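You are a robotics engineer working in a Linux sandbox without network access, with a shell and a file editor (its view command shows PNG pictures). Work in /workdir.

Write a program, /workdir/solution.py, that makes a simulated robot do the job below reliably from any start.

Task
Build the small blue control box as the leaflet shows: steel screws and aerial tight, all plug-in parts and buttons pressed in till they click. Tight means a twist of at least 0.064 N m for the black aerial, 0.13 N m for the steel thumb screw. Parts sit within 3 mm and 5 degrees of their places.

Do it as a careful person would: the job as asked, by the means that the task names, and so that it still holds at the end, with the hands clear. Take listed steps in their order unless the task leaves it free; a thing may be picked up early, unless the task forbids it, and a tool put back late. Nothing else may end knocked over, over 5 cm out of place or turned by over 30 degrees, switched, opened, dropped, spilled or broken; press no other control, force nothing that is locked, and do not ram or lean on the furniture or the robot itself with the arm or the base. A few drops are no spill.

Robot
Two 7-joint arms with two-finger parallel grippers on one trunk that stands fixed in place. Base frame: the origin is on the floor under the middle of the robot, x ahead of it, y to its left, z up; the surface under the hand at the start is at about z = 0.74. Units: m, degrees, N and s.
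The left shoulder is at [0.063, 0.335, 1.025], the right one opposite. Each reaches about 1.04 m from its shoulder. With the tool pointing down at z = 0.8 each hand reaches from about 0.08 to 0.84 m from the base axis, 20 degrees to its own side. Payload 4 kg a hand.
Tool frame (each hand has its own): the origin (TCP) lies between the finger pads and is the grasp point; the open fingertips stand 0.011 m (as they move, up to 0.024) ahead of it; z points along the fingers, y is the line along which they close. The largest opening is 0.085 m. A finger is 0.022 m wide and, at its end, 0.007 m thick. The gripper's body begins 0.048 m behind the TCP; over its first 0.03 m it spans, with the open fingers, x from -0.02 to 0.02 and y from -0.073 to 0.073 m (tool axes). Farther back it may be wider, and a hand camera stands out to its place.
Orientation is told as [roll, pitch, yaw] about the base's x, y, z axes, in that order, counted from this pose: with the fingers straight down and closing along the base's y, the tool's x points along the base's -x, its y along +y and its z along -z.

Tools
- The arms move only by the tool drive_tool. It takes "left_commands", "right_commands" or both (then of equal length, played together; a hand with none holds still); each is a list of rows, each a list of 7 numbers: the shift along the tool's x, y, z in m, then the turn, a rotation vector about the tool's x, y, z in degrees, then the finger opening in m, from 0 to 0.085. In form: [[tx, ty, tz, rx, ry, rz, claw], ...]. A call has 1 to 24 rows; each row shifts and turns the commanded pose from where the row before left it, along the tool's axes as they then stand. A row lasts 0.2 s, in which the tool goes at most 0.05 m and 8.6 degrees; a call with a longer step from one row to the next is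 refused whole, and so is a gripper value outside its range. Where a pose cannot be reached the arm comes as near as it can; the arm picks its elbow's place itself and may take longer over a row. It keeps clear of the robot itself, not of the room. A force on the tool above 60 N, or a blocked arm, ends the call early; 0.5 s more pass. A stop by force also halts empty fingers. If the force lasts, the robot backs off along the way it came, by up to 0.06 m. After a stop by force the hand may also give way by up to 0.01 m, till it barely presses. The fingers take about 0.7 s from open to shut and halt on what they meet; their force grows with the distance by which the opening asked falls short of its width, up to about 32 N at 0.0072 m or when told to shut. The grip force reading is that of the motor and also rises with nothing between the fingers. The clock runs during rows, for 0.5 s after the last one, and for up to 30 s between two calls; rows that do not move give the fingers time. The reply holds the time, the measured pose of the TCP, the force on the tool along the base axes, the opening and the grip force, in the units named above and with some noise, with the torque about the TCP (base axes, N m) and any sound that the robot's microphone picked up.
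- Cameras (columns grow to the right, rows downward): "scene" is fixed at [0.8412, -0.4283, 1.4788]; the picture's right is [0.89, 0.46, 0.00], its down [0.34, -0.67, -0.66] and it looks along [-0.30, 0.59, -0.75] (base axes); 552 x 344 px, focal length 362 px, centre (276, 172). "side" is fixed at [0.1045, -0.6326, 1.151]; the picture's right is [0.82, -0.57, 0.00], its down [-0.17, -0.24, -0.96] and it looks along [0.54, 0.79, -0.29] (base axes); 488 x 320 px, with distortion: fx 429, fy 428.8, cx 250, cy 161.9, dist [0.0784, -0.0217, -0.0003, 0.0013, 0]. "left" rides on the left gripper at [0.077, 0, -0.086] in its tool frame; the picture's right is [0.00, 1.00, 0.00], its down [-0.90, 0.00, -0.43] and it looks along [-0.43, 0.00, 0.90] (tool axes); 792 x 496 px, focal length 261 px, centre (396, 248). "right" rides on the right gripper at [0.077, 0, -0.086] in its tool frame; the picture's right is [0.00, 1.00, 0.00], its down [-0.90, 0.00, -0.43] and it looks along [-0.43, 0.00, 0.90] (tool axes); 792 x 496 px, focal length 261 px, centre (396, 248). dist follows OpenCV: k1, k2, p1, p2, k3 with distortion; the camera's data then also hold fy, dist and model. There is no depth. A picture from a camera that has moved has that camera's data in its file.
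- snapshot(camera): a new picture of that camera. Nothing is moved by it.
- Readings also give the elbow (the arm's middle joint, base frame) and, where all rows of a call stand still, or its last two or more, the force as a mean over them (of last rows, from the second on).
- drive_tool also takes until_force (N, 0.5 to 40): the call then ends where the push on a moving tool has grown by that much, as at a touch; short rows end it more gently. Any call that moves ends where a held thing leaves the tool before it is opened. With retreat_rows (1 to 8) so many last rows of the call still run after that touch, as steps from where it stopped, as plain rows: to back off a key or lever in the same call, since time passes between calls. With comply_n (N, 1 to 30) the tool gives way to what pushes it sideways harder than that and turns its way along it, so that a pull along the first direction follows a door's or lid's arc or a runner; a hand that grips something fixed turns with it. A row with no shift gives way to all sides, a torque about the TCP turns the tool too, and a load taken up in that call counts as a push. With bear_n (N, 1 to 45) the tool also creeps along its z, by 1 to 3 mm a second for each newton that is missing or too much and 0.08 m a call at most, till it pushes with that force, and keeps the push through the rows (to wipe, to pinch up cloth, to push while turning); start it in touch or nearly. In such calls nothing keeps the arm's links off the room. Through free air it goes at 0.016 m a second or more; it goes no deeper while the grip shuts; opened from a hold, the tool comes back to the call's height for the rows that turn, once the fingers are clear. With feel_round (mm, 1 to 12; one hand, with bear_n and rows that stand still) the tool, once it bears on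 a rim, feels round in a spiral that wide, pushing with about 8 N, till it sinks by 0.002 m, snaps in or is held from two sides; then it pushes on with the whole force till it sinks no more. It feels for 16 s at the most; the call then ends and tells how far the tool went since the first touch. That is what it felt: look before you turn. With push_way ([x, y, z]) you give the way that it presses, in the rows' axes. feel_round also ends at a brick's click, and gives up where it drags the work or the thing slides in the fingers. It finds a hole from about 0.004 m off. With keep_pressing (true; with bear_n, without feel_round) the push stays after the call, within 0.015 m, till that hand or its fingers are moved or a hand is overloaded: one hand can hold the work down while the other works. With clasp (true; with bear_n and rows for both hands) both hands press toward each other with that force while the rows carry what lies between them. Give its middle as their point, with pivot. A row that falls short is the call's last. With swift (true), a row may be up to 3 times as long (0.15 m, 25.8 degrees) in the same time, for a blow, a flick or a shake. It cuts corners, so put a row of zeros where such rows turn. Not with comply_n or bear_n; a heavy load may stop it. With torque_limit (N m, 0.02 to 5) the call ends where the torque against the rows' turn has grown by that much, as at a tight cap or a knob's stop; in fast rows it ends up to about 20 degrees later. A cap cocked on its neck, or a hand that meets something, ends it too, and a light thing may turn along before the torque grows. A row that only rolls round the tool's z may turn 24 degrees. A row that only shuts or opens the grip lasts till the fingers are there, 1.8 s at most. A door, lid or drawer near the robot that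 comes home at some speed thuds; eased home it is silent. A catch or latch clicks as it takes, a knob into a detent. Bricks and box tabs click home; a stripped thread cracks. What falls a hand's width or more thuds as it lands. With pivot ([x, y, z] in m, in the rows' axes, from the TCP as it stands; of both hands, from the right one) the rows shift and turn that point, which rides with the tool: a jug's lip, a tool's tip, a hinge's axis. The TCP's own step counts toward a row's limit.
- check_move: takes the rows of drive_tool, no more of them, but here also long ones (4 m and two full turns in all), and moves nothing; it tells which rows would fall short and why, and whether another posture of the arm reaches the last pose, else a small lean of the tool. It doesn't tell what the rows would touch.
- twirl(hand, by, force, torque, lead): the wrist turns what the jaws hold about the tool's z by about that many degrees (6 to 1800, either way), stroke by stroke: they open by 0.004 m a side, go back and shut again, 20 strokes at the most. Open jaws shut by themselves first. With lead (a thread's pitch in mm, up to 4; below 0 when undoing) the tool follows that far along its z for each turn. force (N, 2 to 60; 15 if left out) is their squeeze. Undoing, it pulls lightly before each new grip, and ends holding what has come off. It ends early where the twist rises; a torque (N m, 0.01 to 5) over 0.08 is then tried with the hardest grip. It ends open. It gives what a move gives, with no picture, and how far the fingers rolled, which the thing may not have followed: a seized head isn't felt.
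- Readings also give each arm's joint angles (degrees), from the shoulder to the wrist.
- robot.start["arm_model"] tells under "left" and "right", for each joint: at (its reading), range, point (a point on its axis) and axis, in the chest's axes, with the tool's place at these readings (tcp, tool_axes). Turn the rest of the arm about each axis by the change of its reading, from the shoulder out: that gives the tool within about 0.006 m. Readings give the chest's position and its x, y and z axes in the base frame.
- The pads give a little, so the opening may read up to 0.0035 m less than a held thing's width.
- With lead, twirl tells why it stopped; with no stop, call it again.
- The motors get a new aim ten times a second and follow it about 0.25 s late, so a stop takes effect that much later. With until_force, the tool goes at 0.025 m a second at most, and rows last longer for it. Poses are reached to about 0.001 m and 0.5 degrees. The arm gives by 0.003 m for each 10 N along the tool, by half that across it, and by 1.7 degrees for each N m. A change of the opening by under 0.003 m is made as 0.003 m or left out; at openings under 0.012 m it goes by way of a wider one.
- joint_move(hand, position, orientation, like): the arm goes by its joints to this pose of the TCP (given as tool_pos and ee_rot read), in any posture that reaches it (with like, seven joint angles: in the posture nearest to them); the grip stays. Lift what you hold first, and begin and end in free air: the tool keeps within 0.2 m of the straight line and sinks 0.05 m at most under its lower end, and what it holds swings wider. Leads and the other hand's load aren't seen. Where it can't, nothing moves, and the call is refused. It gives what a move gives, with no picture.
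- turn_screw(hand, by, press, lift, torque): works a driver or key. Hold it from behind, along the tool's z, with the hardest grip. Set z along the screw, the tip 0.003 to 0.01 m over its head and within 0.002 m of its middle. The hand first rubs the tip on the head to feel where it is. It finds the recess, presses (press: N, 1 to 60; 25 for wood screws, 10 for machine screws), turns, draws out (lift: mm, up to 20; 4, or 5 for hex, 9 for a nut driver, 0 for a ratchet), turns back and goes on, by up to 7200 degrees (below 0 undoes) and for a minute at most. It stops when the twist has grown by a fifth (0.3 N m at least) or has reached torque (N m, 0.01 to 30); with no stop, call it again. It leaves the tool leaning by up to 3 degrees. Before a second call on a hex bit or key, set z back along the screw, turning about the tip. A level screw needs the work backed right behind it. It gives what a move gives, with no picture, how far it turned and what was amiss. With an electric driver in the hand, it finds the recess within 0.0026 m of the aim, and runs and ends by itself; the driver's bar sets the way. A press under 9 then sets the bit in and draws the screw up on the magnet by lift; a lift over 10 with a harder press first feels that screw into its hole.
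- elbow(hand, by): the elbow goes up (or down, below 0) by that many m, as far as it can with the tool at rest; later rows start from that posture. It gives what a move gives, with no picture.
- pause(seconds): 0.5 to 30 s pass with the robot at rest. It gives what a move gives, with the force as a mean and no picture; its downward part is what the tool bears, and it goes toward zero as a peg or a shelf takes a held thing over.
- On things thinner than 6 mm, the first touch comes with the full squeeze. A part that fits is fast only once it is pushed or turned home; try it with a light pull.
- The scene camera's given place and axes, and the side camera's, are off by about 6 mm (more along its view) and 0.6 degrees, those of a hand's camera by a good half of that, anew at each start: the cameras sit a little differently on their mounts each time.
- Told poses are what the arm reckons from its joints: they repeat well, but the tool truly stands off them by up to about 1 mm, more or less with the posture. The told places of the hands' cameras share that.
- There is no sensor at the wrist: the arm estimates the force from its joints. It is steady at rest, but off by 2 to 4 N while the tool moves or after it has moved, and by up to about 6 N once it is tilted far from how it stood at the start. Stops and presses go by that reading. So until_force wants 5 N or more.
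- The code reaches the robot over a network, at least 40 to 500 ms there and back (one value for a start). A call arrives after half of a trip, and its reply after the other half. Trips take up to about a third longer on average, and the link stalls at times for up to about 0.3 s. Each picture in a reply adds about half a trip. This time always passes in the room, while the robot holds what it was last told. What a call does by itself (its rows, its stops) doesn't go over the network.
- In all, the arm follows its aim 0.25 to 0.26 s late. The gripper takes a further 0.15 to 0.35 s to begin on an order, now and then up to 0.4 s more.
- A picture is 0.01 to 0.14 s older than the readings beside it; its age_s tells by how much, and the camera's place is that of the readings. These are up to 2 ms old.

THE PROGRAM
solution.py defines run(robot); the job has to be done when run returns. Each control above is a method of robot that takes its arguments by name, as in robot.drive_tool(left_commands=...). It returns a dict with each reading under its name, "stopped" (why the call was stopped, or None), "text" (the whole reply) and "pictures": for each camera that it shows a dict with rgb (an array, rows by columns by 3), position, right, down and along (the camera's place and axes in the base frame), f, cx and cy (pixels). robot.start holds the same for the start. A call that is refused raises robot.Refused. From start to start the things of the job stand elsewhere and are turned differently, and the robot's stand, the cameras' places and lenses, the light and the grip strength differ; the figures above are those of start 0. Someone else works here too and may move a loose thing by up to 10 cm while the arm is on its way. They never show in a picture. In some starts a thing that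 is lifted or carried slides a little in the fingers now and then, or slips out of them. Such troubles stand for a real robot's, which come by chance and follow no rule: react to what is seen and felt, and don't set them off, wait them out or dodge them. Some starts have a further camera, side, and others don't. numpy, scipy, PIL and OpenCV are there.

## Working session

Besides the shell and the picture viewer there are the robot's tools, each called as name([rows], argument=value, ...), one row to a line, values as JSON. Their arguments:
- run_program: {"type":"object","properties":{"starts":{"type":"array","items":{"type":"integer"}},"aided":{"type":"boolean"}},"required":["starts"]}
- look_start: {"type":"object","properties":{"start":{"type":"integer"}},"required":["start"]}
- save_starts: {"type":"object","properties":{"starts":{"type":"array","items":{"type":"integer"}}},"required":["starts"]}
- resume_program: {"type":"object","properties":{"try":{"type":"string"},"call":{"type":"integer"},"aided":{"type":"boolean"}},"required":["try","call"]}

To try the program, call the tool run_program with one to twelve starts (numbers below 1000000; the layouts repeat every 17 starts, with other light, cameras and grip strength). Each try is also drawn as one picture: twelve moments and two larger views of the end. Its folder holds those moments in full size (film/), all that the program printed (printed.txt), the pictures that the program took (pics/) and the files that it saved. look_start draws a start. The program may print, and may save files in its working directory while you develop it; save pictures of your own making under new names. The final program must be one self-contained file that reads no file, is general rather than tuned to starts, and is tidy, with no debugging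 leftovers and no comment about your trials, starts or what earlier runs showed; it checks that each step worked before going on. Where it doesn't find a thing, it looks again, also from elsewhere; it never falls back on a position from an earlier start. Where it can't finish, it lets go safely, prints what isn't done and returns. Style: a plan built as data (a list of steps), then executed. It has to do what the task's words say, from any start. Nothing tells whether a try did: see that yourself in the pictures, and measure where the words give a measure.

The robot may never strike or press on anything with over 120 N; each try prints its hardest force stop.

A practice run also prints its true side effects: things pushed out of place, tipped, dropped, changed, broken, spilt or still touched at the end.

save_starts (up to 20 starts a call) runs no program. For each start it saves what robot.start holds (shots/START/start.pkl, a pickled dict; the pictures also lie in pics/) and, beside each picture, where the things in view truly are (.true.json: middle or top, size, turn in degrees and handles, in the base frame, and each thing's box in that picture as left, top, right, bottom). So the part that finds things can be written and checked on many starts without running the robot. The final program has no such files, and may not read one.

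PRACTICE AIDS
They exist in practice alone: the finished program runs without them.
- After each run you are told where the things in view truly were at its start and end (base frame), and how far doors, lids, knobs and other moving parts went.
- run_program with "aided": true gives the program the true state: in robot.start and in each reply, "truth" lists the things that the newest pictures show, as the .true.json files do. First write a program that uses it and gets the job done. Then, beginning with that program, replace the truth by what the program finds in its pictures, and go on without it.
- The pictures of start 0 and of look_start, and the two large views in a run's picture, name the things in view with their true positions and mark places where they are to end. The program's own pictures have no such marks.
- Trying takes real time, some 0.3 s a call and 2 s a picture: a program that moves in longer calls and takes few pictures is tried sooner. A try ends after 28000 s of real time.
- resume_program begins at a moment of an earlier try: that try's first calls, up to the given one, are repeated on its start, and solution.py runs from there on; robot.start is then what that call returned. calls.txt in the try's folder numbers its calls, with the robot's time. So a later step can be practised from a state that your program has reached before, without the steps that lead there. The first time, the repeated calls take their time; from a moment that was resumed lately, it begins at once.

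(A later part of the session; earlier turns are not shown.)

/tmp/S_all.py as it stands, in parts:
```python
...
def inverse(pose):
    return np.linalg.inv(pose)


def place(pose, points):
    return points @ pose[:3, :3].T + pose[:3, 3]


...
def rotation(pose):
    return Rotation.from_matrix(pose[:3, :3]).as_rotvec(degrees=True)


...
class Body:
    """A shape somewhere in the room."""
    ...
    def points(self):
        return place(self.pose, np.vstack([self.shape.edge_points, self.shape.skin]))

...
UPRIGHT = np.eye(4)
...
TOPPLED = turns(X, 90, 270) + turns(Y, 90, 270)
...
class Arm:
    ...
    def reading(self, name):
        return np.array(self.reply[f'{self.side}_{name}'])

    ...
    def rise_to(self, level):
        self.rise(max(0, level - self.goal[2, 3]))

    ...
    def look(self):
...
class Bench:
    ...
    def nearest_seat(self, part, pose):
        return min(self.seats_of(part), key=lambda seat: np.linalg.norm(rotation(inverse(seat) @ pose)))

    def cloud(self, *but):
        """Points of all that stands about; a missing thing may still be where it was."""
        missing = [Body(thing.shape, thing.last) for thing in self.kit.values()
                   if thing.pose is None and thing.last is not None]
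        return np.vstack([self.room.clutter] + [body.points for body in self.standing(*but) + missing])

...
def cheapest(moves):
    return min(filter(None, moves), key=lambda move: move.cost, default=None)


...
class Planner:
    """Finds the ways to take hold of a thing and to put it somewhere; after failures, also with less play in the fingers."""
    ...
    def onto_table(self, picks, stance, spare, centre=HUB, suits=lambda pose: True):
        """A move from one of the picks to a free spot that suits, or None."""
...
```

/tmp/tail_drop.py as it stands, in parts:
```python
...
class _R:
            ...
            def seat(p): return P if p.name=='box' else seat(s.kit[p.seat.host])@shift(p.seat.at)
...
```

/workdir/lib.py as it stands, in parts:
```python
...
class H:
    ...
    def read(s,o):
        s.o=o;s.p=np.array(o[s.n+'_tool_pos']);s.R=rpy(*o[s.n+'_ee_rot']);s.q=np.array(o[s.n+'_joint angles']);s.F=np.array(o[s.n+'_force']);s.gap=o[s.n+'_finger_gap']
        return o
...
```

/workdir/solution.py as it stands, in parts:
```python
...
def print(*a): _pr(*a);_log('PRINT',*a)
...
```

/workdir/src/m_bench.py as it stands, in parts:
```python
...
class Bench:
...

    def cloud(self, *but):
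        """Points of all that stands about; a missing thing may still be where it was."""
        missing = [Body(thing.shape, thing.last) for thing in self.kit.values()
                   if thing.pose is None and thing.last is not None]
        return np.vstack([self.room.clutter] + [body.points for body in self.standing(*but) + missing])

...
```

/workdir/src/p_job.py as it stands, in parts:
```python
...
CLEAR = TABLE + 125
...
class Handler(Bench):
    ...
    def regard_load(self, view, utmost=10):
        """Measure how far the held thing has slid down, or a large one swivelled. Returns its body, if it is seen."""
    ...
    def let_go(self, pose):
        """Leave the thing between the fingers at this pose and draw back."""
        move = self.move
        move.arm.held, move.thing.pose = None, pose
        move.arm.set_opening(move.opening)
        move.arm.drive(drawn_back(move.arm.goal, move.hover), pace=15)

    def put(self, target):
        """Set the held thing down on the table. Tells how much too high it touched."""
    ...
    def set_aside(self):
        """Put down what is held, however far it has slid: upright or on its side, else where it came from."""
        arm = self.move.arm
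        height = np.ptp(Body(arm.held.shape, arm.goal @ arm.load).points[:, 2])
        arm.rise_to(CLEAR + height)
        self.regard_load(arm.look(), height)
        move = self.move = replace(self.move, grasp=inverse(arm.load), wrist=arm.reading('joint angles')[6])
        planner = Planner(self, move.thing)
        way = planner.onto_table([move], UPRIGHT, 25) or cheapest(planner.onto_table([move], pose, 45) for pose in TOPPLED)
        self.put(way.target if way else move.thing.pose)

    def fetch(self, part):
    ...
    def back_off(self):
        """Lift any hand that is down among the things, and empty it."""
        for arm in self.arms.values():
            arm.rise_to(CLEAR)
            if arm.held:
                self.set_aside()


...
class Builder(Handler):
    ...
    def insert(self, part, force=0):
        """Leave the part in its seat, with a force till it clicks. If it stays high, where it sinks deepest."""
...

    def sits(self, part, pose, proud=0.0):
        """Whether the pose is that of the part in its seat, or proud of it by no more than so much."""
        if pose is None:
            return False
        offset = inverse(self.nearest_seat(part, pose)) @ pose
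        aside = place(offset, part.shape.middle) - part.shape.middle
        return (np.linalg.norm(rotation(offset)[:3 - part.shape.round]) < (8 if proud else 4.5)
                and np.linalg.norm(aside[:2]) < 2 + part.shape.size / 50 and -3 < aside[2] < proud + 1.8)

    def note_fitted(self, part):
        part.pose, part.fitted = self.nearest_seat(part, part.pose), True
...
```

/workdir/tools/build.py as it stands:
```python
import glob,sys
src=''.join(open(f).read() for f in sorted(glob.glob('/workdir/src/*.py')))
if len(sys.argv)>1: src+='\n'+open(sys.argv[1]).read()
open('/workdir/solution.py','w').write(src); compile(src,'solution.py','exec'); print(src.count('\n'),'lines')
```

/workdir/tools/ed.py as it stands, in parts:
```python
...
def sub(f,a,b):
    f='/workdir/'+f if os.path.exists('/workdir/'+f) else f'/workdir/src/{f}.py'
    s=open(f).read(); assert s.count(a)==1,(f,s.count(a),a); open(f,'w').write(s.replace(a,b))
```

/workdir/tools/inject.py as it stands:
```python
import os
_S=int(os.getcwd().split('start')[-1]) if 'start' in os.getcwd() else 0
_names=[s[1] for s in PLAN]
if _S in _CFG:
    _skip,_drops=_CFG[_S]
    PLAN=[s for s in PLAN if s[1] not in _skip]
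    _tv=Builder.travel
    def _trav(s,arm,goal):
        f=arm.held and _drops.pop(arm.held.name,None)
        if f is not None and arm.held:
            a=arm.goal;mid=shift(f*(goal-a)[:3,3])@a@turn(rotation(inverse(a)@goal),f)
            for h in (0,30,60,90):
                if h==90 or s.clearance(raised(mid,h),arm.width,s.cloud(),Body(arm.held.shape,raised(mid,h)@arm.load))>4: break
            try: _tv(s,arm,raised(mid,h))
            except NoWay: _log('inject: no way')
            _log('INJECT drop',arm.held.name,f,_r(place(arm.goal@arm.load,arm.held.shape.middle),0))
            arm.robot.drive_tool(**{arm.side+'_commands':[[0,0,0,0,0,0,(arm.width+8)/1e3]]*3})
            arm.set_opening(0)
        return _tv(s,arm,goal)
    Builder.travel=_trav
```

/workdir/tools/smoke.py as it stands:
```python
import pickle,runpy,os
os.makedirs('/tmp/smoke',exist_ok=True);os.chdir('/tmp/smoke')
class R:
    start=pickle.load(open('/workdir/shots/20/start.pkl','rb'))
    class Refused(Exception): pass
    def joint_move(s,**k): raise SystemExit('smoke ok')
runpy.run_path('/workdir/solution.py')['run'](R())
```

```bash
cd /workdir; cat src/g_parts.py; cat tools/picat.py
```

```text
# ---------------------------------------------------------------- the kit

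def turns(axis, *angles):
    return tuple(turn(axis, degrees) for degrees in angles)


ANY_YAW = turns(Z, *range(0, 360, 15))
UPRIGHT = np.eye(4)
AS_DRAWN, ALONG, ACROSS, ENDWISE = turns(Z, 0), turns(Z, 0, 180), turns(Z, 90, 270), turns(X, 90, 270)
TOPPLED = turns(X, 90, 270) + turns(Y, 90, 270)


@dataclass(eq=False)
class Grip:
    """The fingers close over the width, turned one of these ways, on faces that extend so far from the centre.

    When they come straight down, their tips go past the centre by the depth.
    """
    centre: tuple
    extent: tuple
    depth: float
    width: float
    ways: tuple = ANY_YAW


@dataclass
class Seat:
    """A part's place on its host. Above it, the part stops at `rim` if it misses and at `meets` if it enters."""
    host: str
    at: tuple
    rim: float
    meets: float = 0.0
    ways: tuple = ANY_YAW


@dataclass(eq=False)
class Thing(Body):
    """A perch is another thing that it may stand on, and the height there.

    `last` is where it was known to be; `misses` are spots where the fingers failed to find it.
    """
    name: str = ''
    grips: list = ()
    seat: Seat = None
    perch: tuple = ()
    last: np.ndarray = None
    misses: tuple = ()
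    handled: bool = False
    fallen: bool = False
    stuck: bool = False
    fitted: bool = False


def block_grips(shape):
    return [Grip(shape.middle, shape.high - shape.middle, 0.5, (shape.high - shape.low)[axis], ways)
            for axis, ways in [(1, ALONG), (0, ACROSS), (2, ENDWISE)]]


def end_to_end(shape):
    return Grip(shape.middle, (1, 1, 0), 5, shape.high[2], ENDWISE)


def new_kit():
    """All things by name, the large ones first."""
    walls = [Grip((0, y, 35), 9 * Z, 9, 3, ALONG) for y in (-53.5, 53.5)]
    walls += [Grip((x, 0, 35), 9 * Z, 9, 3, ACROSS) for x in (-78.5, 78.5)]
    heat_sink = [Grip((-3, -2, 14), (4, 4, 5.6), 1.5, width, ways) for width, ways in [(20, ALONG), (16, ACROSS)]]
    battery_ends = [Grip((0, y, 14), (11, 5, 14), 0.5, 22, ACROSS) for y in (-18, 18)]
    card_sides = [Grip(CARD.middle, (16, 3, 13.5), -0.5, width, ways) for width, ways in [(32, ACROSS), (6, ALONG)]]
    kit = {
        'box': Thing(BOX, grips=walls),
        'lid': Thing(LID, grips=[Grip((-4, 18, 17), 7 * Z, 5, 38)], seat=Seat('box', (0, 0, 38), 6, ways=AS_DRAWN)),
        'holder': Thing(HOLDER),
        'board': Thing(BOARD, grips=heat_sink, seat=Seat('box', (16, -4, 12), 7, ways=AS_DRAWN), perch=('rest', 12)),
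        'rest': Thing(REST),
        'battery': Thing(BATTERY, grips=block_grips(BATTERY) + battery_ends, seat=Seat('box', (-52, 6, 6), 7, 5.5, ALONG)),
        'relay': Thing(RELAY, grips=block_grips(RELAY), seat=Seat('board', (25, -8, 5), 6, 2, ALONG)),
        'mushroom': Thing(MUSHROOM, grips=[Grip((0, 0, 19.7), 4 * Z, 5.7, 38), Grip((0, 0, 7), 7 * Z, 3, 21)],
                          seat=Seat('lid', (-4, 18, 24), 7, 1)),
        'card': Thing(CARD, grips=card_sides + block_grips(CARD)[2:], seat=Seat('board', (-3, 25, 4), 7, 5, ALONG),
                      perch=('holder', 6)),
        'aerial': Thing(AERIAL, grips=[Grip((0, 0, 10), 8 * Z, 2, 15), end_to_end(AERIAL)],
                        seat=Seat('lid', (-60, 36, 13), 7, 3), perch=('holder', 14)),
        'tile': Thing(TILE, grips=block_grips(TILE), seat=Seat('lid', (37, 16, 10), 5, 2, AS_DRAWN)),
    }
    for colour, (x, y) in STEMS.items():
        grips = [Grip((0, 0, 7.5), 7.5 * Z, 3.5, 22), Grip((0, 0, 7.5), (7, 7, 0), 5, 15, ENDWISE)]
        kit[colour + ' button'] = Thing(button(colour), grips=grips, seat=Seat('lid', (x, y, 14), 7, 1))
    # The screws look alike. The second is sought first, so that a first one in its hole is not taken for its twin.
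    for name, (x, y) in zip(('second screw', 'first screw'), CORNERS[::-1]):
        grips = [Grip((0, 0, 19.5), 5.5 * Z, 2.5, 18), end_to_end(SCREW)]
        kit[name] = Thing(SCREW, grips=grips, seat=Seat('lid', (x, y, 0), 10, 4.5))
    return {name: replace(thing, name=name) for name, thing in kit.items()}
"""picat.py RUN t0 t1 step out : hand pictures between two robot times"""
import cv2,numpy as np,glob,sys
d='/workdir/runs/'+sys.argv[1]
calls=[(int(l.split()[0]),float(l.split()[1])) for l in open(d+'/calls.txt') if 'snapshot' in l]
pics=sorted((f for f in glob.glob(d+'/pics/*.png') if '/000_' not in f),key=lambda f:int(f.split('/')[-1].split('_')[0]))
ims=[]
for (n,t),f in list(zip(calls,pics)):
    if float(sys.argv[2])<=t<=float(sys.argv[3]):
        i=cv2.resize(cv2.imread(f),None,fx=.48,fy=.48,interpolation=cv2.INTER_AREA);cv2.putText(i,f'{n} {t:.0f}s',(4,16),0,.5,(0,255,255),1);ims.append(i)
ims=ims[::int(sys.argv[4])][:12];ims+=[ims[0]*0]*(-len(ims)%4)
cv2.imwrite(f'/workdir/view/{sys.argv[5]}.png',np.vstack([np.hstack(ims[i:i+4]) for i in range(0,len(ims),4)]))
```

```bash
cd /workdir; python3 tools/picat.py 047_start142 1005 1100 1 a142; python3 tools/picat.py 047_start136 1300 1400 1 a136; sed -n 20,110p src/b_shapes.py | head -5; grep -n "AERIAL\s*=" -A4 src/b_shapes.py; grep -n "^LID" -A12 src/b_shapes.py;  grep -n "^BOX" -A12 src/b_shapes.py; grep -n "^RELAY" -A3 src/b_shapes.py;  grep -n "^BOARD" -A8 src/b_shapes.py
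```

```text
                (np.where(side, self.high - side, self.low), self.high))]

    def edges(self, pitch):
        inset = self.wall * (X + Y)
        frames = [(self.low, self.high)]
180:AERIAL = Shape(3, Drum(0, 0, 0, 14, 7.5, 'black'), Drum(0, 0, 14, 72, 6.6, 'black', top_radius=4.2),
181-               Drum(0, 0, 75, 75, 3, 'any'))
182-HOLDER = Shape(8, Brick(0, 0, 0, 14, 150, 72, 'grey'), Drum(-55, 22, 14, 14, 3, 'any'), Drum(0, 22, 14, 14, 3, 'any'))
183-REST = Shape(4, Brick(-25, 0, 0, 12, 8, 70, 'grey'), Brick(25, 0, 0, 12, 8, 70, 'grey'),
184-             Brick(0, 0, 0, 3.5, 42, 12, 'grey'))
165:LID = Shape(6, Brick(0, 0, 6, 10, 160, 110, 'blue'), Brick(0, 0, 0, 6, 120, 102, 'blue'),
166-            Drum(-4, 18, 10, 24, 19, 'yellow'), Drum(-4, 18, 24, 31, 4.8, 'red'),
167-            *[Drum(x, y, 10, 14, 13, 'white') for x, y in STEMS.values()],
168-            *[Drum(x, y, 14, 21, 4.8, colour) for colour, (x, y) in STEMS.items()],
169-            Brick(37, 16, 10, 15, 32.6, 32.6, 'blue', wall=2.5),
170-            Drum(-60, 36, 10, 12.5, 7, 'any'), Drum(-60, 36, 12.5, 20, 2, 'any'),
171-            *[Drum(x, y, 10, 10, 2.9, 'any') for x, y in CORNERS])
172-RELAY = Shape(3, Brick(0, 0, 0, 26, 16, 22, 'orange'))
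173-CARD = Shape(3, Brick(0, 0, 0, 27, 32, 6, 'purple'), Brick(0, 0, 11, 22, 22, 6.8, 'any'))
174-BATTERY = Shape(4, Brick(0, 0, 0, 28, 22, 50, 'yellow'), Brick(0, 0, 5.5, 28.2, 22.4, 15.2, 'black'))
175-SCREW = Shape(2.5, Drum(0, 0, 0, 9, 2.5, 'steel'), Drum(0, 0, 9, 14, 5.5, 'steel'), Drum(0, 0, 14, 25, 9, 'steel'))
176-TILE = Shape(3, Brick(0, 0, 0, 15, 26, 26, 'white'), Brick(0, 0, 15, 15, 20, 20, 'any'),
177-             *[Brick(column * 10 / 3 - 5, 5 - row * 10 / 3, 15, 15, 2.9, 2.9, 'white' if cell == '1' else 'black')
155:BOX = Shape(8, Brick(0, 0, 0, 44, 160, 110, 'blue', wall=3), Brick(0, 0, 3, 6, 156, 106, 'blue'),
156-            Brick(-52, 6, 6, 13, 28.6, 56.6, 'black', wall=2.5),
157-            *[Drum(x, y, 6, 44, 7.4, 'blue') for x, y in CORNERS],
158-            *[Drum(x, y, 44, 44, 4.7, 'any') for x, y in CORNERS],
159-            *[Drum(16 + x, y - 4, 6, 12, 4.2, 'blue') for x, y in PINS + [(35, 29)]],
160-            *[Drum(16 + x, y - 4, 12, 19, 2, 'any') for x, y in PINS])
161-BOARD = Shape(4, Brick(0, 0, 0, 1.6, 82, 70, 'varnish'), Brick(-3, -2, 1.6, 19.6, 16, 20, 'steel'),
162-              Brick(25, -8, 1.6, 11, 22.6, 28.6, 'black', wall=2), Brick(25, -8, 1.6, 1.6, 18, 24, 'black'),
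163-              Brick(-3, 25, 1.6, 11, 38, 12.7, 'white', wall=2), Brick(-3, 25, 1.6, 1.6, 34, 8, 'any'),
164-              *[Drum(x, y, 1.6, 1.6, 2.6, 'any') for x, y in PINS])
165-LID = Shape(6, Brick(0, 0, 6, 10, 160, 110, 'blue'), Brick(0, 0, 0, 6, 120, 102, 'blue'),
166-            Drum(-4, 18, 10, 24, 19, 'yellow'), Drum(-4, 18, 24, 31, 4.8, 'red'),
167-            *[Drum(x, y, 10, 14, 13, 'white') for x, y in STEMS.values()],
172:RELAY = Shape(3, Brick(0, 0, 0, 26, 16, 22, 'orange'))
173-CARD = Shape(3, Brick(0, 0, 0, 27, 32, 6, 'purple'), Brick(0, 0, 11, 22, 22, 6.8, 'any'))
174-BATTERY = Shape(4, Brick(0, 0, 0, 28, 22, 50, 'yellow'), Brick(0, 0, 5.5, 28.2, 22.4, 15.2, 'black'))
175-SCREW = Shape(2.5, Drum(0, 0, 0, 9, 2.5, 'steel'), Drum(0, 0, 9, 14, 5.5, 'steel'), Drum(0, 0, 14, 25, 9, 'steel'))
161:BOARD = Shape(4, Brick(0, 0, 0, 1.6, 82, 70, 'varnish'), Brick(-3, -2, 1.6, 19.6, 16, 20, 'steel'),
162-              Brick(25, -8, 1.6, 11, 22.6, 28.6, 'black', wall=2), Brick(25, -8, 1.6, 1.6, 18, 24, 'black'),
163-              Brick(-3, 25, 1.6, 11, 38, 12.7, 'white', wall=2), Brick(-3, 25, 1.6, 1.6, 34, 8, 'any'),
164-              *[Drum(x, y, 1.6, 1.6, 2.6, 'any') for x, y in PINS])
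165-LID = Shape(6, Brick(0, 0, 6, 10, 160, 110, 'blue'), Brick(0, 0, 0, 6, 120, 102, 'blue'),
166-            Drum(-4, 18, 10, 24, 19, 'yellow'), Drum(-4, 18, 24, 31, 4.8, 'red'),
167-            *[Drum(x, y, 10, 14, 13, 'white') for x, y in STEMS.values()],
168-            *[Drum(x, y, 14, 21, 4.8, colour) for colour, (x, y) in STEMS.items()],
169-            Brick(37, 16, 10, 15, 32.6, 32.6, 'blue', wall=2.5),
```

View /workdir/view/a142.png

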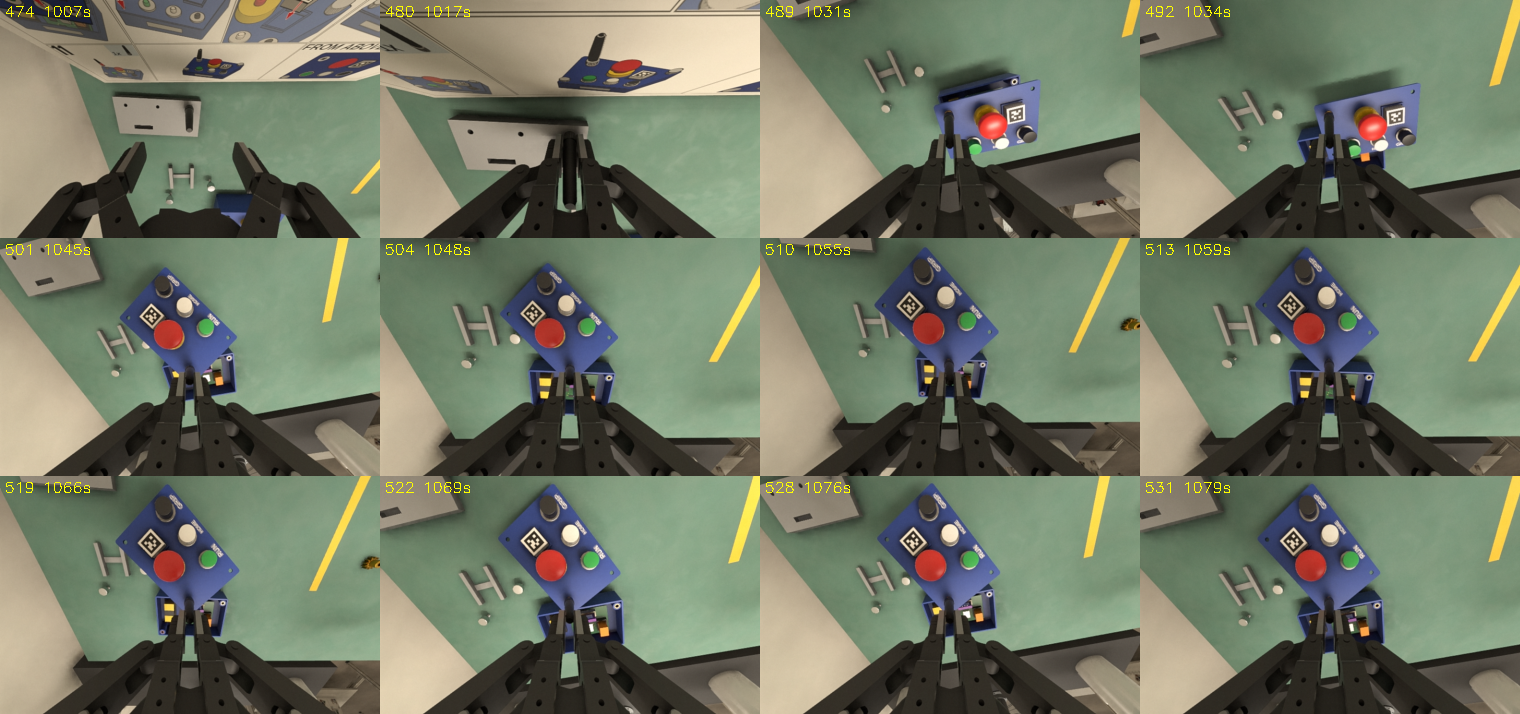

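```bash
cd /workdir; head -14 runs/047_start148/log.txt | cut -c1-160; python3 tools/picat.py 047_start148 180 390 2 r148; for d in runs/044_* runs/045_*; do echo "$d: $(cat $d/printed.txt | tr '\n' ';' | cut -c1-200)"; done | grep -v ': $'
```

```text
[0 0] STEP box
[40 54] stock: missing []
[40 54] STEP board
[40 54]  take board left w 16 lean 0 at (546 349 761) cost 7.6
[44 76]   measure board 0.61 err(-0.2 0.4 0.8 0.4) tilt 17
[51 86]   gap 16.0 force 28
[54 94]   load (-0.0 0.2 0.1) (0.0 -0.0 0.1) gap 16.0 0.67 err(0.5 1.0 0.2 0.4) tilt 0
[54 94]   measure box 0.63 err(0.3 0.6 0.0 0.4) tilt 0
[58 98]   load (-0.0 0.2 0.1) (0.0 -0.0 0.1) gap 16.0 0.63 err(0.4 1.0 0.8 0.4) tilt 0
[58 98]   measure box 0.65 err(0.1 0.4 0.0 0.5) tilt 0
[60 103]   tried (0.0 0.0) height 0.5 clicked False
[60 103]   let go, height 0.5
[65 108]   measure box 0.66 err(0.1 0.3 0.0 0.5) tilt 0
[65 108]   confirm 0.66 (0.2 -0.4 0.2) err(0.2 0.4 0.0 0.5) tilt 0
runs/044_start100: first screw: the first screw is not where it was;
runs/044_start104: battery: the fingers did not close on the battery;battery: the battery slipped out of the fingers;black button: the black button slipped out of the fingers;
runs/044_start105: box: the box came down on something;
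runs/044_start106: tile: the tile is not where it was;
runs/044_start109: battery: the fingers did not close on the battery;
runs/044_start110: second screw: the second screw slipped out of the fingers;
runs/045_start112: board: the fingers did not close on the board;
runs/045_start115: black button: the fingers did not close on the black button;
runs/045_start116: board: the fingers did not close on the board;first screw: the first screw slipped out of the fingers;
runs/045_start117: board: the board slipped out of the fingers;
runs/045_start119: lid: the fingers did not close on the lid;
runs/045_start121: first screw: the first screw does not sit in its place;
```

```bash
cd /workdir; cat > /tmp/crop.py <<'EOF'
import cv2,numpy as np,glob,sys
d='/workdir/runs/'+sys.argv[1]
calls=[(int(l.split()[0]),float(l.split()[1])) for l in open(d+'/calls.txt') if 'snapshot' in l]
pics=sorted((f for f in glob.glob(d+'/pics/*.png') if '/000_' not in f),key=lambda f:int(f.split('/')[-1].split('_')[0]))
want=[int(a) for a in sys.argv[3:]]
ims=[]
for (n,t),f in zip(calls,pics):
    if n in want:
        i=cv2.imread(f)[60:400,196:596];cv2.putText(i,f'{n} {t:.0f}s',(4,16),0,.5,(0,255,255),1);ims.append(i)
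ims+=[ims[0]*0]*(-len(ims)%4)
cv2.imwrite(f'/workdir/view/{sys.argv[2]}.png',np.vstack([np.hstack(ims[i:i+4]) for i in range(0,len(ims),4)]))
EOF
grep snapshot runs/047_start148/calls.txt | awk '$1>120 && $1<270 {printf "%s ", $1}'; python3 /tmp/crop.py 047_start148 r148 124 130 136 186 192 199 253 262
```

```text
124 127 130 133 136 148 151 154 157 160 163 166 169 173 176 179 182 186 189 192 195 199 206 214 217 220 223 226 229 232 235 240 243 246 249 253 256 259 262 268 
```

View /workdir/view/r148.png

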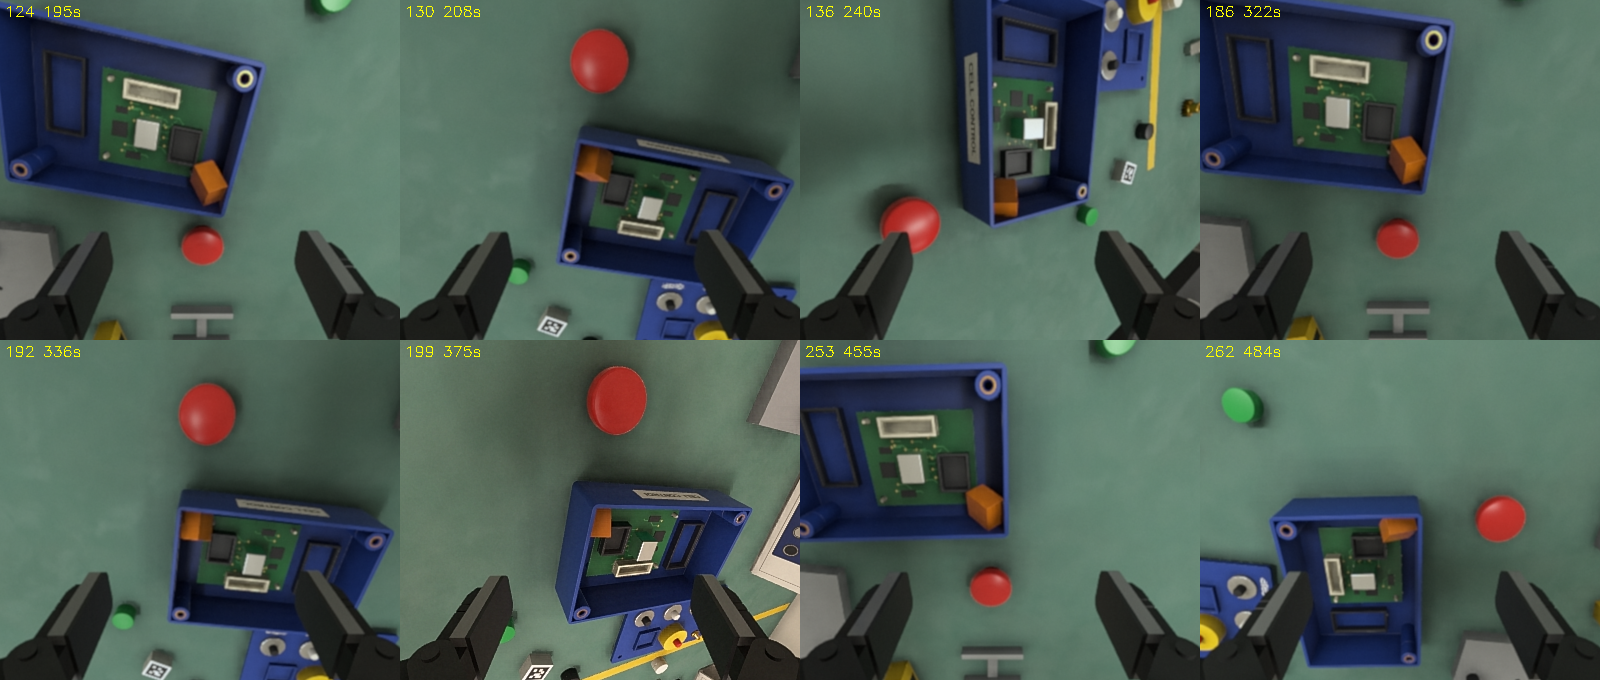

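```bash
cd /workdir; cat tools/ed.py; python3 - <<'EOF'
import sys; sys.path.insert(0,'tools')
from ed import sub
sits='''    def sits(self, part, pose, proud=0.0):
        """Whether the pose is that of the part in its seat, or proud of it by no more than so much."""
        if pose is None:
            return False
        offset = inverse(self.nearest_seat(part, pose)) @ pose
        aside = place(offset, part.shape.middle) - part.shape.middle
        return (np.linalg.norm(rotation(offset)[:3 - part.shape.round]) < (8 if proud else 4.5)
                and np.linalg.norm(aside[:2]) < 2 + part.shape.size / 50 and -3 < aside[2] < proud + 1.8)

'''
sub('p_job',sits,'')
sub('m_bench','    def cloud(self, *but):',sits+'    def cloud(self, *but):')
sub('p_job','''        """Put down what is held, however far it has slid: upright or on its side, else where it came from."""
        arm = self.move.arm
        height = np.ptp(Body(arm.held.shape, arm.goal @ arm.load).points[:, 2])
        arm.rise_to(CLEAR + height)
        self.regard_load(arm.look(), height)
        move = self.move = replace(self.move, grasp=inverse(arm.load), wrist=arm.reading('joint angles')[6])
        planner = Planner(self, move.thing)
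        way = planner.onto_table([move], UPRIGHT, 25) or cheapest(planner.onto_table([move], pose, 45) for pose in TOPPLED)
        self.put(way.target if way else move.thing.pose)
''','''        """Get rid of what is held: in its seat if it has slid there, else on a free spot, else where it came from."""
        arm, thing = self.move.arm, self.move.thing
        height = np.ptp(Body(thing.shape, arm.goal @ arm.load).points[:, 2])
        load = self.regard_load(arm.look(), height)
        if load and thing.seat and self.sits(thing, load.pose, thing.seat.rim):
            return self.let_go(load.pose)
        arm.rise_to(CLEAR + height)
        move = self.move = replace(self.move, grasp=inverse(arm.load), wrist=arm.reading('joint angles')[6])
        planner = Planner(self, thing)
        way = planner.onto_table([move], UPRIGHT, 25) or cheapest(planner.onto_table([move], pose, 45) for pose in TOPPLED)
        self.put(way.target if way else thing.pose)
''')
sub('p_job','''        """Lift any hand that is down among the things, and empty it."""
        for arm in self.arms.values():
            arm.rise_to(CLEAR)
            if arm.held:
                self.set_aside()
''','''        """Empty the hands, and lift any that is down among the things."""
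        for arm in self.arms.values():
            if arm.held:
                self.set_aside()
            arm.rise_to(CLEAR)
''')
EOF
grep -n "def back_off" -A8 src/p_job.py
```

```text
import os
def sub(f,a,b):
    f='/workdir/'+f if os.path.exists('/workdir/'+f) else f'/workdir/src/{f}.py'
    s=open(f).read(); assert s.count(a)==1,(f,s.count(a),a); open(f,'w').write(s.replace(a,b))
127:    def back_off(self):
128-        """Empty the hands, and lift any that is down among the things."""
129-        for arm in self.arms.values():
130-            if arm.held:
131-                self.set_aside()
132-            arm.rise_to(CLEAR)
133-
134-
135-# ---------------------------------------------------------------- building
```

```bash
cd /workdir; cat > /tmp/cfg.py <<'EOF'
_late=['first screw','second screw','tile','green button','white button','black button','mushroom','aerial']
_in=['relay','card','battery']
_CFG={142:(_in+_late[:7],{'aerial':1.0}),
136:(_in+_late[2:7],{'aerial':1.0,'first screw':1.0}),
145:(_in+_late[:6],{'aerial':0.97,'mushroom':1.0}),
137:(_in+_late[:7],{'aerial':0.5})}
EOF
cat tools/tail_log.py /tmp/cfg.py tools/inject.py > /tmp/tail_drop.py; python3 tools/build.py /tmp/tail_drop.py; python3 tools/smoke.py 2>&1 | tail -1
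```

```text
2043 lines
AttributeError: 'R' object has no attribute 'drive_tool'
```

run_program(starts=[142,136,145,137], aided=true)

```text
start 142: the program ran to its end; ended at 529 s after 233 calls; force stops 0; side effects: none; picture: runs/048_start142/film.png
truly, at the start (base frame, m): blue control box middle [0.402, 0.055, 0.762], turned -92.0 degrees; circuit board middle [0.465, 0.357, 0.75], turned -91.0 degrees; blue box lid middle [0.598, -0.229, 0.756], turned 1.0 degrees; orange relay middle [0.546, -0.044, 0.753], turned -79.0 degrees; radio card middle [0.673, 0.293, 0.759], turned -93.0 degrees; battery pack middle [0.591, 0.065, 0.754], turned -23.0 degrees; steel thumb screw middle [0.512, 0.155, 0.752], turned -95.0 degrees; steel thumb screw middle [0.462, 0.257, 0.752], turned 145.0 degrees; marker tile middle [0.601, 0.24, 0.747], turned 176.0 degrees; green run button middle [0.38, -0.197, 0.747], turned -139.0 degrees; white home button middle [0.441, -0.105, 0.747], turned 42.0 degrees; black grip button middle [0.575, -0.139, 0.747], turned 157.0 degrees; red stop mushroom middle [0.708, -0.039, 0.754], turned 158.0 degrees; black aerial middle [0.71, 0.208, 0.791], turned -93.0 degrees; board rest middle [0.53, 0.225, 0.746], turned -90.0 degrees; brass pinion middle [0.525, -0.345, 0.75], turned -90.0 degrees
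truly, at the end (base frame, m): blue control box middle [0.399, 0.056, 0.762], turned -101.0 degrees; circuit board middle [0.393, 0.041, 0.762], turned -101.0 degrees; blue box lid middle [0.399, 0.056, 0.794], turned -101.0 degrees; orange relay middle [0.546, -0.044, 0.753], turned -79.0 degrees; radio card middle [0.673, 0.293, 0.759], turned -93.0 degrees; battery pack middle [0.591, 0.065, 0.754], turned -23.0 degrees; steel thumb screw middle [0.512, 0.155, 0.752], turned -95.0 degrees; steel thumb screw middle [0.462, 0.257, 0.752], turned 145.0 degrees; marker tile middle [0.601, 0.24, 0.747], turned 176.0 degrees; green run button middle [0.38, -0.197, 0.747], turned -139.0 degrees; white home button middle [0.441, -0.105, 0.747], turned 42.0 degrees; black grip button middle [0.575, -0.139, 0.747], turned 157.0 degrees; red stop mushroom middle [0.708, -0.039, 0.754], turned 158.0 degrees; black aerial middle [0.446, 0.109, 0.829], turned -123.0 degrees; marker plate middle [0.495, -0.502, 0.774], turned -90.0 degrees; gripper motor middle [0.525, -0.42, 0.764], turned -82.0 degrees
aerial: the aerial slid far in the fingers

start 136: the program ran to its end; ended at 1452 s after 505 calls; force stops 0; side effects: none; picture: runs/048_start136/film.png
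truly, at the start (base frame, m): blue control box middle [0.6, 0.059, 0.762], turned -88.0 degrees; circuit board middle [0.435, 0.255, 0.75], turned 138.0 degrees; blue box lid middle [0.622, -0.136, 0.756], turned -91.0 degrees; orange relay middle [0.408, 0.013, 0.753], turned -117.0 degrees; radio card middle [0.694, 0.285, 0.759], turned -95.0 degrees; battery pack middle [0.455, 0.112, 0.754], turned -77.0 degrees; steel thumb screw middle [0.522, 0.33, 0.752], turned -149.0 degrees; steel thumb screw middle [0.633, 0.369, 0.752], turned 15.0 degrees; marker tile middle [0.737, 0.082, 0.747], turned -90.0 degrees; green run button middle [0.515, -0.066, 0.747], turned -106.0 degrees; white home button middle [0.695, -0.023, 0.747], turned -151.0 degrees; black grip button middle [0.459, 0.172, 0.747], turned -23.0 degrees; red stop mushroom middle [0.495, 0.015, 0.754], turned -73.0 degrees; black aerial middle [0.729, 0.199, 0.791], turned -95.0 degrees; brass pinion middle [0.525, -0.345, 0.75], turned -90.0 degrees; toothed jaw middle [0.601, -0.357, 0.773], turned -85.0 degrees
truly, at the end (base frame, m): blue control box middle [0.605, 0.071, 0.762], turned -107.0 degrees; circuit board middle [0.596, 0.057, 0.762], turned -107.0 degrees; blue box lid middle [0.605, 0.072, 0.794], turned -107.0 degrees; orange relay middle [0.408, 0.013, 0.753], turned -117.0 degrees; radio card middle [0.694, 0.285, 0.759], turned -95.0 degrees; battery pack middle [0.455, 0.112, 0.754], turned -77.0 degrees; steel thumb screw middle [0.627, -0.008, 0.79], turned 124.0 degrees; steel thumb screw middle [0.583, 0.15, 0.79], turned -31.0 degrees; marker tile middle [0.737, 0.082, 0.747], turned -90.0 degrees; green run button middle [0.515, -0.066, 0.747], turned -106.0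 degrees; white home button middle [0.695, -0.023, 0.747], turned -151.0 degrees; black grip button middle [0.459, 0.172, 0.747], turned -23.0 degrees; red stop mushroom middle [0.495, 0.015, 0.754], turned -73.0 degrees; black aerial middle [0.657, 0.118, 0.829], turned -81.0 degrees; marker plate middle [0.495, -0.502, 0.774], turned -90.0 degrees; gripper motor middle [0.525, -0.42, 0.764], turned -82.0 degrees
first screw: the first screw slipped out of the fingers
aerial: the aerial slid far in the fingers

start 145: the program ran to its end; ended at 792 s after 340 calls; force stops 0; side effects: none; picture: runs/048_start145/film.png
truly, at the start (base frame, m): blue control box middle [0.567, 0.075, 0.762], turned -174.0 degrees; circuit board middle [0.729, 0.008, 0.75], turned 14.0 degrees; blue box lid middle [0.675, -0.161, 0.756], turned -101.0 degrees; orange relay middle [0.464, 0.181, 0.753], turned -16.0 degrees; radio card middle [0.692, 0.243, 0.759], turned -87.0 degrees; battery pack middle [0.607, 0.341, 0.754], turned 3.0 degrees; steel thumb screw middle [0.683, 0.096, 0.752], turned 27.0 degrees; steel thumb screw middle [0.642, 0.191, 0.752], turned -90.0 degrees; marker tile middle [0.417, 0.053, 0.747], turned 134.0 degrees; green run button middle [0.731, 0.108, 0.747], turned -128.0 degrees; white home button middle [0.488, -0.096, 0.747], turned -161.0 degrees; black grip button middle [0.506, -0.169, 0.747], turned 37.0 degrees; red stop mushroom middle [0.562, -0.149, 0.754], turned -5.0 degrees; black aerial middle [0.739, 0.163, 0.791], turned -87.0 degrees; board rest middle [0.53, 0.225, 0.746], turned -90.0 degrees; small parts holder middle [0.714, 0.216, 0.751], turned -87.0 degrees
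truly, at the end (base frame, m): blue control box middle [0.567, 0.076, 0.762], turned -172.0 degrees; circuit board middle [0.551, 0.078, 0.762], turned -172.0 degrees; blue box lid middle [0.567, 0.076, 0.794], turned -172.0 degrees; orange relay middle [0.464, 0.181, 0.753], turned -16.0 degrees; radio card middle [0.692, 0.243, 0.759], turned -87.0 degrees; battery pack middle [0.607, 0.341, 0.754], turned 3.0 degrees; steel thumb screw middle [0.683, 0.096, 0.752], turned 27.0 degrees; steel thumb screw middle [0.642, 0.191, 0.752], turned -90.0 degrees; marker tile middle [0.413, -0.005, 0.747], turned 135.0 degrees; green run button middle [0.731, 0.108, 0.747], turned -128.0 degrees; white home button middle [0.488, -0.096, 0.747], turned -161.0 degrees; black grip button middle [0.506, -0.169, 0.747], turned 37.0 degrees; red stop mushroom middle [0.574, 0.059, 0.816], turned 16.0 degrees; black aerial middle [0.632, 0.048, 0.829], turned -103.0 degrees; marker plate middle [0.495, -0.502, 0.774], turned -90.0 degrees; gripper motor middle [0.525, -0.42, 0.764], turned -82.0 degrees
mushroom: the mushroom slipped out of the fingers
aerial: the aerial slid far in the fingers

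start 137: the program ran to its end; ended at 679 s after 266 calls; force stops 0; side effects: none; picture: runs/048_start137/film.png
truly, at the start (base frame, m): blue control box middle [0.605, 0.06, 0.762], turned -90.0 degrees; circuit board middle [0.529, 0.217, 0.762], turned 23.0 degrees; blue box lid middle [0.426, 0.027, 0.756], turned -8.0 degrees; orange relay middle [0.421, 0.245, 0.753], turned -136.0 degrees; radio card middle [0.659, 0.277, 0.759], turned -93.0 degrees; battery pack middle [0.793, 0.343, 0.754], turned -57.0 degrees; steel thumb screw middle [0.733, -0.005, 0.752], turned 22.0 degrees; steel thumb screw middle [0.756, 0.187, 0.752], turned 105.0 degrees; marker tile middle [0.714, 0.061, 0.747], turned -78.0 degrees; green run button middle [0.728, 0.12, 0.747], turned 91.0 degrees; white home button middle [0.687, -0.076, 0.747], turned -66.0 degrees; black grip button middle [0.505, -0.151, 0.747], turned 5.0 degrees; red stop mushroom middle [0.416, -0.114, 0.754], turned -26.0 degrees; black aerial middle [0.696, 0.192, 0.791], turned -93.0 degrees; board rest middle [0.5, 0.232, 0.746], turned -113.0 degrees; brass pinion middle [0.525, -0.345, 0.75], turned -90.0 degrees
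truly, at the end (base frame, m): blue control box middle [0.607, 0.059, 0.762], turned -93.0 degrees; circuit board middle [0.603, 0.043, 0.762], turned -93.0 degrees; blue box lid middle [0.607, 0.059, 0.794], turned -93.0 degrees; orange relay middle [0.421, 0.245, 0.753], turned -136.0 degrees; radio card middle [0.659, 0.277, 0.759], turned -93.0 degrees; battery pack middle [0.793, 0.343, 0.754], turned -57.0 degrees; steel thumb screw middle [0.733, -0.005, 0.752], turned 22.0 degrees; steel thumb screw middle [0.756, 0.187, 0.752], turned 105.0 degrees; marker tile middle [0.714, 0.061, 0.747], turned -78.0 degrees; green run button middle [0.728, 0.12, 0.747], turned 91.0 degrees; white home button middle [0.687, -0.076, 0.747], turned -66.0 degrees; black grip button middle [0.505, -0.151, 0.747], turned 5.0 degrees; red stop mushroom middle [0.416, -0.114, 0.754], turned -26.0 degrees; black aerial middle [0.646, 0.117, 0.829], turned -32.0 degrees; marker plate middle [0.495, -0.502, 0.774], turned -90.0 degrees; gripper motor middle [0.525, -0.42, 0.764], turned -82.0 degrees
aerial: the aerial slipped out of the fingers
```

```bash
cd /workdir; python3 tools/build.py; python3 tools/smoke.py 2>&1 | tail -1; python3 -m pyflakes solution.py 2>&1 | head; awk 'length>125 {print FILENAME": "FNR": "length}' solution.py; python3 - <<'EOF'
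import re,ast
s=open('/workdir/solution.py').read()
t=ast.parse(s)
names=set()
for n in ast.walk(t):
    if isinstance(n,(ast.FunctionDef,ast.ClassDef)): names.add(n.name)
for n in t.body:
    if isinstance(n,ast.Assign):
        for x in ast.walk(n):
            if isinstance(x,ast.Name) and isinstance(x.ctx,ast.Store): names.add(x.id)
    if isinstance(n,(ast.Import,ast.ImportFrom)):
        for a in n.names: names.add(a.asname or a.name)
print([n for n in names if len(re.findall(r'\b'+re.escape(n)+r'\b',s))<2])
print(re.findall(r'(?i).*(?:truth|open\(|pickle|trial|debug|todo|start \d).*',s))
EOF
cat src/a_base.py src/c_hand.py src/f_room.py
```

```text
1912 lines
AttributeError: 'R' object has no attribute 'drive_tool'
python3.13: No module named pyflakes
['run']
[]
"""Build the blue control box as its leaflet shows.

Lengths are millimetres and angles degrees; poses are 4 x 4 matrices in the base frame.
Things are found and measured by matching small solid models to the hand cameras' pictures.
"""
import re
from contextlib import suppress
from dataclasses import dataclass, replace
from functools import lru_cache
from itertools import product
from operator import itemgetter

import cv2
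import numpy as np
from scipy import ndimage
from scipy.spatial.transform import Rotation


class Trouble(Exception):
    """An action did not come out as it should."""


class Lost(Trouble):
    """A thing is no longer where it was taken to be."""


class NoWay(Trouble):
    """An arm cannot get to where it is needed."""


# ---------------------------------------------------------------- poses

TABLE = 740.0
X, Y, Z = np.eye(3)
DOWN = np.diag([-1.0, 1.0, -1.0, 1.0])


def shift(*offset):
    pose = np.eye(4)
    pose[:3, 3] = np.hstack(offset)
    return pose


def turn(axis, degrees=1.0):
    pose = np.eye(4)
    pose[:3, :3] = cv2.Rodrigues(np.radians(np.multiply(axis, float(degrees))))[0]
    return pose


def twist(six):
    """The pose made by three shifts and a rotation vector."""
    return shift(six[:3]) @ turn(six[3:])


def raised(pose, height):
    return shift(0, 0, height) @ pose


def drawn_back(tool, length):
    """The tool moved upward, but not along the line on which its fingers close."""
    return shift(length * unit(Z - tool[2, 1] * tool[:3, 1])) @ tool


def inverse(pose):
    return np.linalg.inv(pose)


def place(pose, points):
    return points @ pose[:3, :3].T + pose[:3, 3]


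def unit(vectors):
    return vectors / (np.linalg.norm(vectors, axis=-1, keepdims=True) + 1e-9)


def angle(a, b):
    return np.degrees(np.arccos(np.clip(unit(a) @ unit(b), -1, 1)))


def rotation(pose):
    return Rotation.from_matrix(pose[:3, :3]).as_rotvec(degrees=True)


def heading(pose):
    return np.degrees(np.arctan2(pose[1, 0], pose[0, 0]))


def distance(a, b):
    return np.linalg.norm(a[:3, 3] - b[:3, 3])


def hand_pose(x, y, z, yaw, lean=0.0):
    """Fingers down at this yaw, leaning about the line along which they close."""
    return shift(x, y, z) @ turn(Z, yaw) @ DOWN @ turn(Y, lean)

OPEN = 85.0
WRIST = Shape(14, Drum(0, 0, -350, -130, 47, 'any'), Drum(0, 0, -130, -76, 40, 'any'),
              Brick(65, 0, -115, -72, 70, 50, 'any'), Brick(10, 0, -200, -115, 140, 90, 'any'))


def fingertip(gap):
    """How far the fingertips stand ahead of the grasp point."""
    return np.sqrt(57.15 ** 2 - (gap / 2 - 5.5) ** 2) - 33.04


@lru_cache(maxsize=None)
def fingers(gap):
    tip, pad, knuckle = fingertip(gap), gap / 2, 63 + 11 * np.sqrt(gap / OPEN)
    flare = np.interp([0.12, 0.5], [0, 1], [pad + 32, knuckle])
    links = [(tip, tip - 18, pad, pad + 7, 22), (tip - 18, tip - 39, pad, pad + 13.5, 22),
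             (tip - 39, -48, min(pad, 26), pad + 15, 40), (tip - 44, tip - 56, pad, flare[0], 26),
             (tip - 56, tip - 72, pad, flare[1], 26), (tip - 72, -97, 30, knuckle, 26)]
    pieces = [Brick(0, side * (inner + outer) / 2, back, front, breadth, outer - inner, 'any')
              for side in (-1, 1) for front, back, inner, outer, breadth in links]
    return Shape(7, *pieces, Brick(0, 0, -78, -48, 40, 90, 'any'))


def off_table(tool, gap):
    return all(place(tool, shape.edge_points)[:, 2].min() > TABLE + 1.5 for shape in (fingers(round(gap)), WRIST))


@dataclass(eq=False)
class Body:
    """A shape somewhere in the room."""
    shape: Shape
    pose: np.ndarray = None

    @property
    def middle(self):
        return place(self.pose, self.shape.middle)

    @property
    def points(self):
        return place(self.pose, np.vstack([self.shape.edge_points, self.shape.skin]))

    def nudged(self, step):
        """The body after a twist about its middle."""
        return Body(self.shape, shift(self.middle) @ twist(step) @ shift(-self.middle) @ self.pose)

    def gap_to(self, points):
        return self.shape.gap_to(place(inverse(self.pose), points))

    def hides(self, points, eye):
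        back = inverse(self.pose)
        return self.shape.hides(place(back, points), place(back, eye), skin=-1.0)




class Room:
    """What stays where it is: the wall on the left, the leaflets that lean back, other kit beyond the tape."""

    WALL_BEHIND_MAT = 45
    OVER_TAPE = 50
    NEAR_EDGE = 230
    LEAFLET_SLOPE = np.tan(np.radians(30))
    FLOOR = colour_flags(['mat', 'yellow']).sum()

    def __init__(self, views, bodies):
        self.mat = np.any([view.open_to(GRID) & view.shows(GRID, self.FLOOR) for view in views], 0)
        patches, _ = ndimage.label(ndimage.grey_opening(self.mat, size=3))
        table = (patches == np.bincount(patches[patches > 0]).argmax()) | footprint(bodies)
        self.beyond = ndimage.grey_opening(~table, size=21)
        edge = np.median([row[inside, 1].max() for row, inside in zip(GRID, ~self.beyond) if inside.any()])
        self.wall = edge + self.WALL_BEHIND_MAT
        leaflets = self.beyond & (GRID[..., 0] > 700) & (GRID[..., 1] < edge - 10)
        self.to_leaflet = CELL * ndimage.distance_transform_edt(~leaflets)
        tape = np.any([view.open_to(GRID) & view.shows(GRID, colour_flags('yellow')) for view in views], 0).sum(0)
        border = GRID[0, tape.argmax(), 1] - self.OVER_TAPE if CELL * tape.max() > 120 else -np.inf
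        self.ours = ~self.beyond & (GRID[..., 1] > border) & (GRID[..., 0] > self.NEAR_EDGE)
        self.clutter = np.zeros((0, 3))

    def note_clutter(self, views, bodies):
        """Keep the points over the table where every view shows something other than the mat or the bodies."""
        voxels = GRID + np.arange(0, 80, 6)[:, None, None, None] * Z
        seen, empty = np.zeros((2, *voxels.shape[:3]), bool)
        for view in views:
            known = (view.classes & self.FLOOR > 0).astype(np.uint8)
            for body in bodies:
                cv2.fillConvexPoly(known, cv2.convexHull(view.project(body.points).astype(np.int32)), 1)
            known = cv2.dilate(known, np.ones((5, 5), np.uint8))
            in_sight = view.open_to(voxels)
            seen |= in_sight
            empty |= in_sight & ((view.look_up(known, voxels) > 0) | on_grid(self.beyond, view.ground(voxels)))
        self.clutter = voxels[ndimage.binary_opening(seen & ~empty, np.ones((1, 2, 2)))]

    def doubt(self, body):
        """What speaks against a match that lies beyond the tape, or in a leaflet, where it would be a drawing."""
        return 0.5 if self.gap_to(body.middle[None]) < -2 else 0.1 * ~on_grid(self.ours, body.middle)

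    def gap_to(self, points):
        feet = points - (points[:, 2:] - TABLE) * self.LEAFLET_SLOPE * X
        return np.minimum(self.wall - points[:, 1], 0.85 * on_grid(self.to_leaflet, feet) - 6)
```

```bash
cd /workdir; cat /tmp/chk.py; cp solution.py /tmp/final_v2.py
```

```text
import numpy as np
# box, board, lid, relay, card, battery, screw, screw, tile, green, white, black, mushroom, aerial : x y yaw
D={
100:"661 93 56,674 104 57,661 93 57,694 120 -123,650 114 -123,627 53 56,662 175,660 11,668 133 57,667 51,691 88,715 125,644 100,598 63",
101:"595 73 -94,590 58 -94,595 73 -94,580 33 86,615 60 -94,604 125 86,633 1,556 145,608 35 -94,569 107,566 63,563 19,613 76,635 130",
102:"594 61 -92,590 45 -92,594 61 -93,581 20 -92,615 48 -92,602 113 -92,635 -10,553 132,609 24 -93,568 95,566 51,564 7,613 64,633 120",
103:"599 64 -95,593 48 -95,599 64 -95,583 24 -95,618 50 -95,609 115 -95,636 -9,561 137,611 25 -95,574 98,570 54,566 10,617 66,640 120",
104:"668 170 -94,663 154 -94,668 170 -94,653 130 -94,688 156 -94,678 222 86,707 98,629 242,681 132 -94,643 204,639 160,636 116,687 172,709 227",
105:"646 22 -96,641 6 -96,646 22 -96,630 -18 -96,666 8 -95,657 73 -96,683 -51,609 95,659 -17 -96,622 57,617 13,613 -31,665 24,688 78",
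106:"470 119 55,483 130 55,470 119 55,504 146 54,461 141 -125,435 80 -125,466 37,475 201,479 159 55,475 77,500 113,526 149,453 126,406 91",
107:"647 14 -96,642 -2 -96,647 14 -96,631 -26 85,667 -1 -96,659 65 -96,611 87,683 -59,659 -25 -96,623 49,618 5,613 -39,666 16,690 69",
108:"392 57 -100,385 42 -100,392 58 -100,373 19 -100,410 42 -100,407 107 -100,360 133,423 -18,401 18 -101,370 94,362 51,354 7,410 58,438 110",
109:"641 65 69,651 78 69,641 65 69,667 99 -111,,617 18 -111,658 -15,625 145,639 106 69,656 26,672 67,687 108,623 68,586 22",
110:"645 58 67,655 72 67,645 58 67,672 92 68,631 78 -112,620 12 -113,660 -22,631 139,645 98 68,659 18,676 59,693 99,627 61,589 17",
111:"559 94 -176,543 97 -176,559 93 -176,517 103 4,548 72 -176,611 91 4,493 46,625 142,523 75 -176,589 123,545 121,501 118,564 76,621 61"}
S=[(0,0,360),(16,-4,360),(0,0,360),(41,-12,180),(13,21,180),(-52,6,180),(69,44,0),(69,44,0),(37,16,360),(-32,-28,0),(12,-28,0),(56,-28,0),(-4,18,0),(-60,36,0)]
for s,d in D.items():
    P=[list(map(float,p.split())) for p in d.split(',')];a=np.radians(P[0][2]);R=np.array([[np.cos(a),-np.sin(a)],[np.sin(a),np.cos(a)]]);e=[];t=[]
    for k,(p,q) in enumerate(zip(P,S)):
        if not p: continue
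        l=(np.array(p[:2])-P[0][:2])@R
        e.append(np.linalg.norm((abs(l) if k in(6,7) else l)-q[:2]))
        if q[2]: t.append(abs((p[2]-P[0][2]+q[2]/2)%q[2]-q[2]/2))
    print(s,'max mm %.1f max deg %.0f'%(max(e),max(t)),len(e))
```

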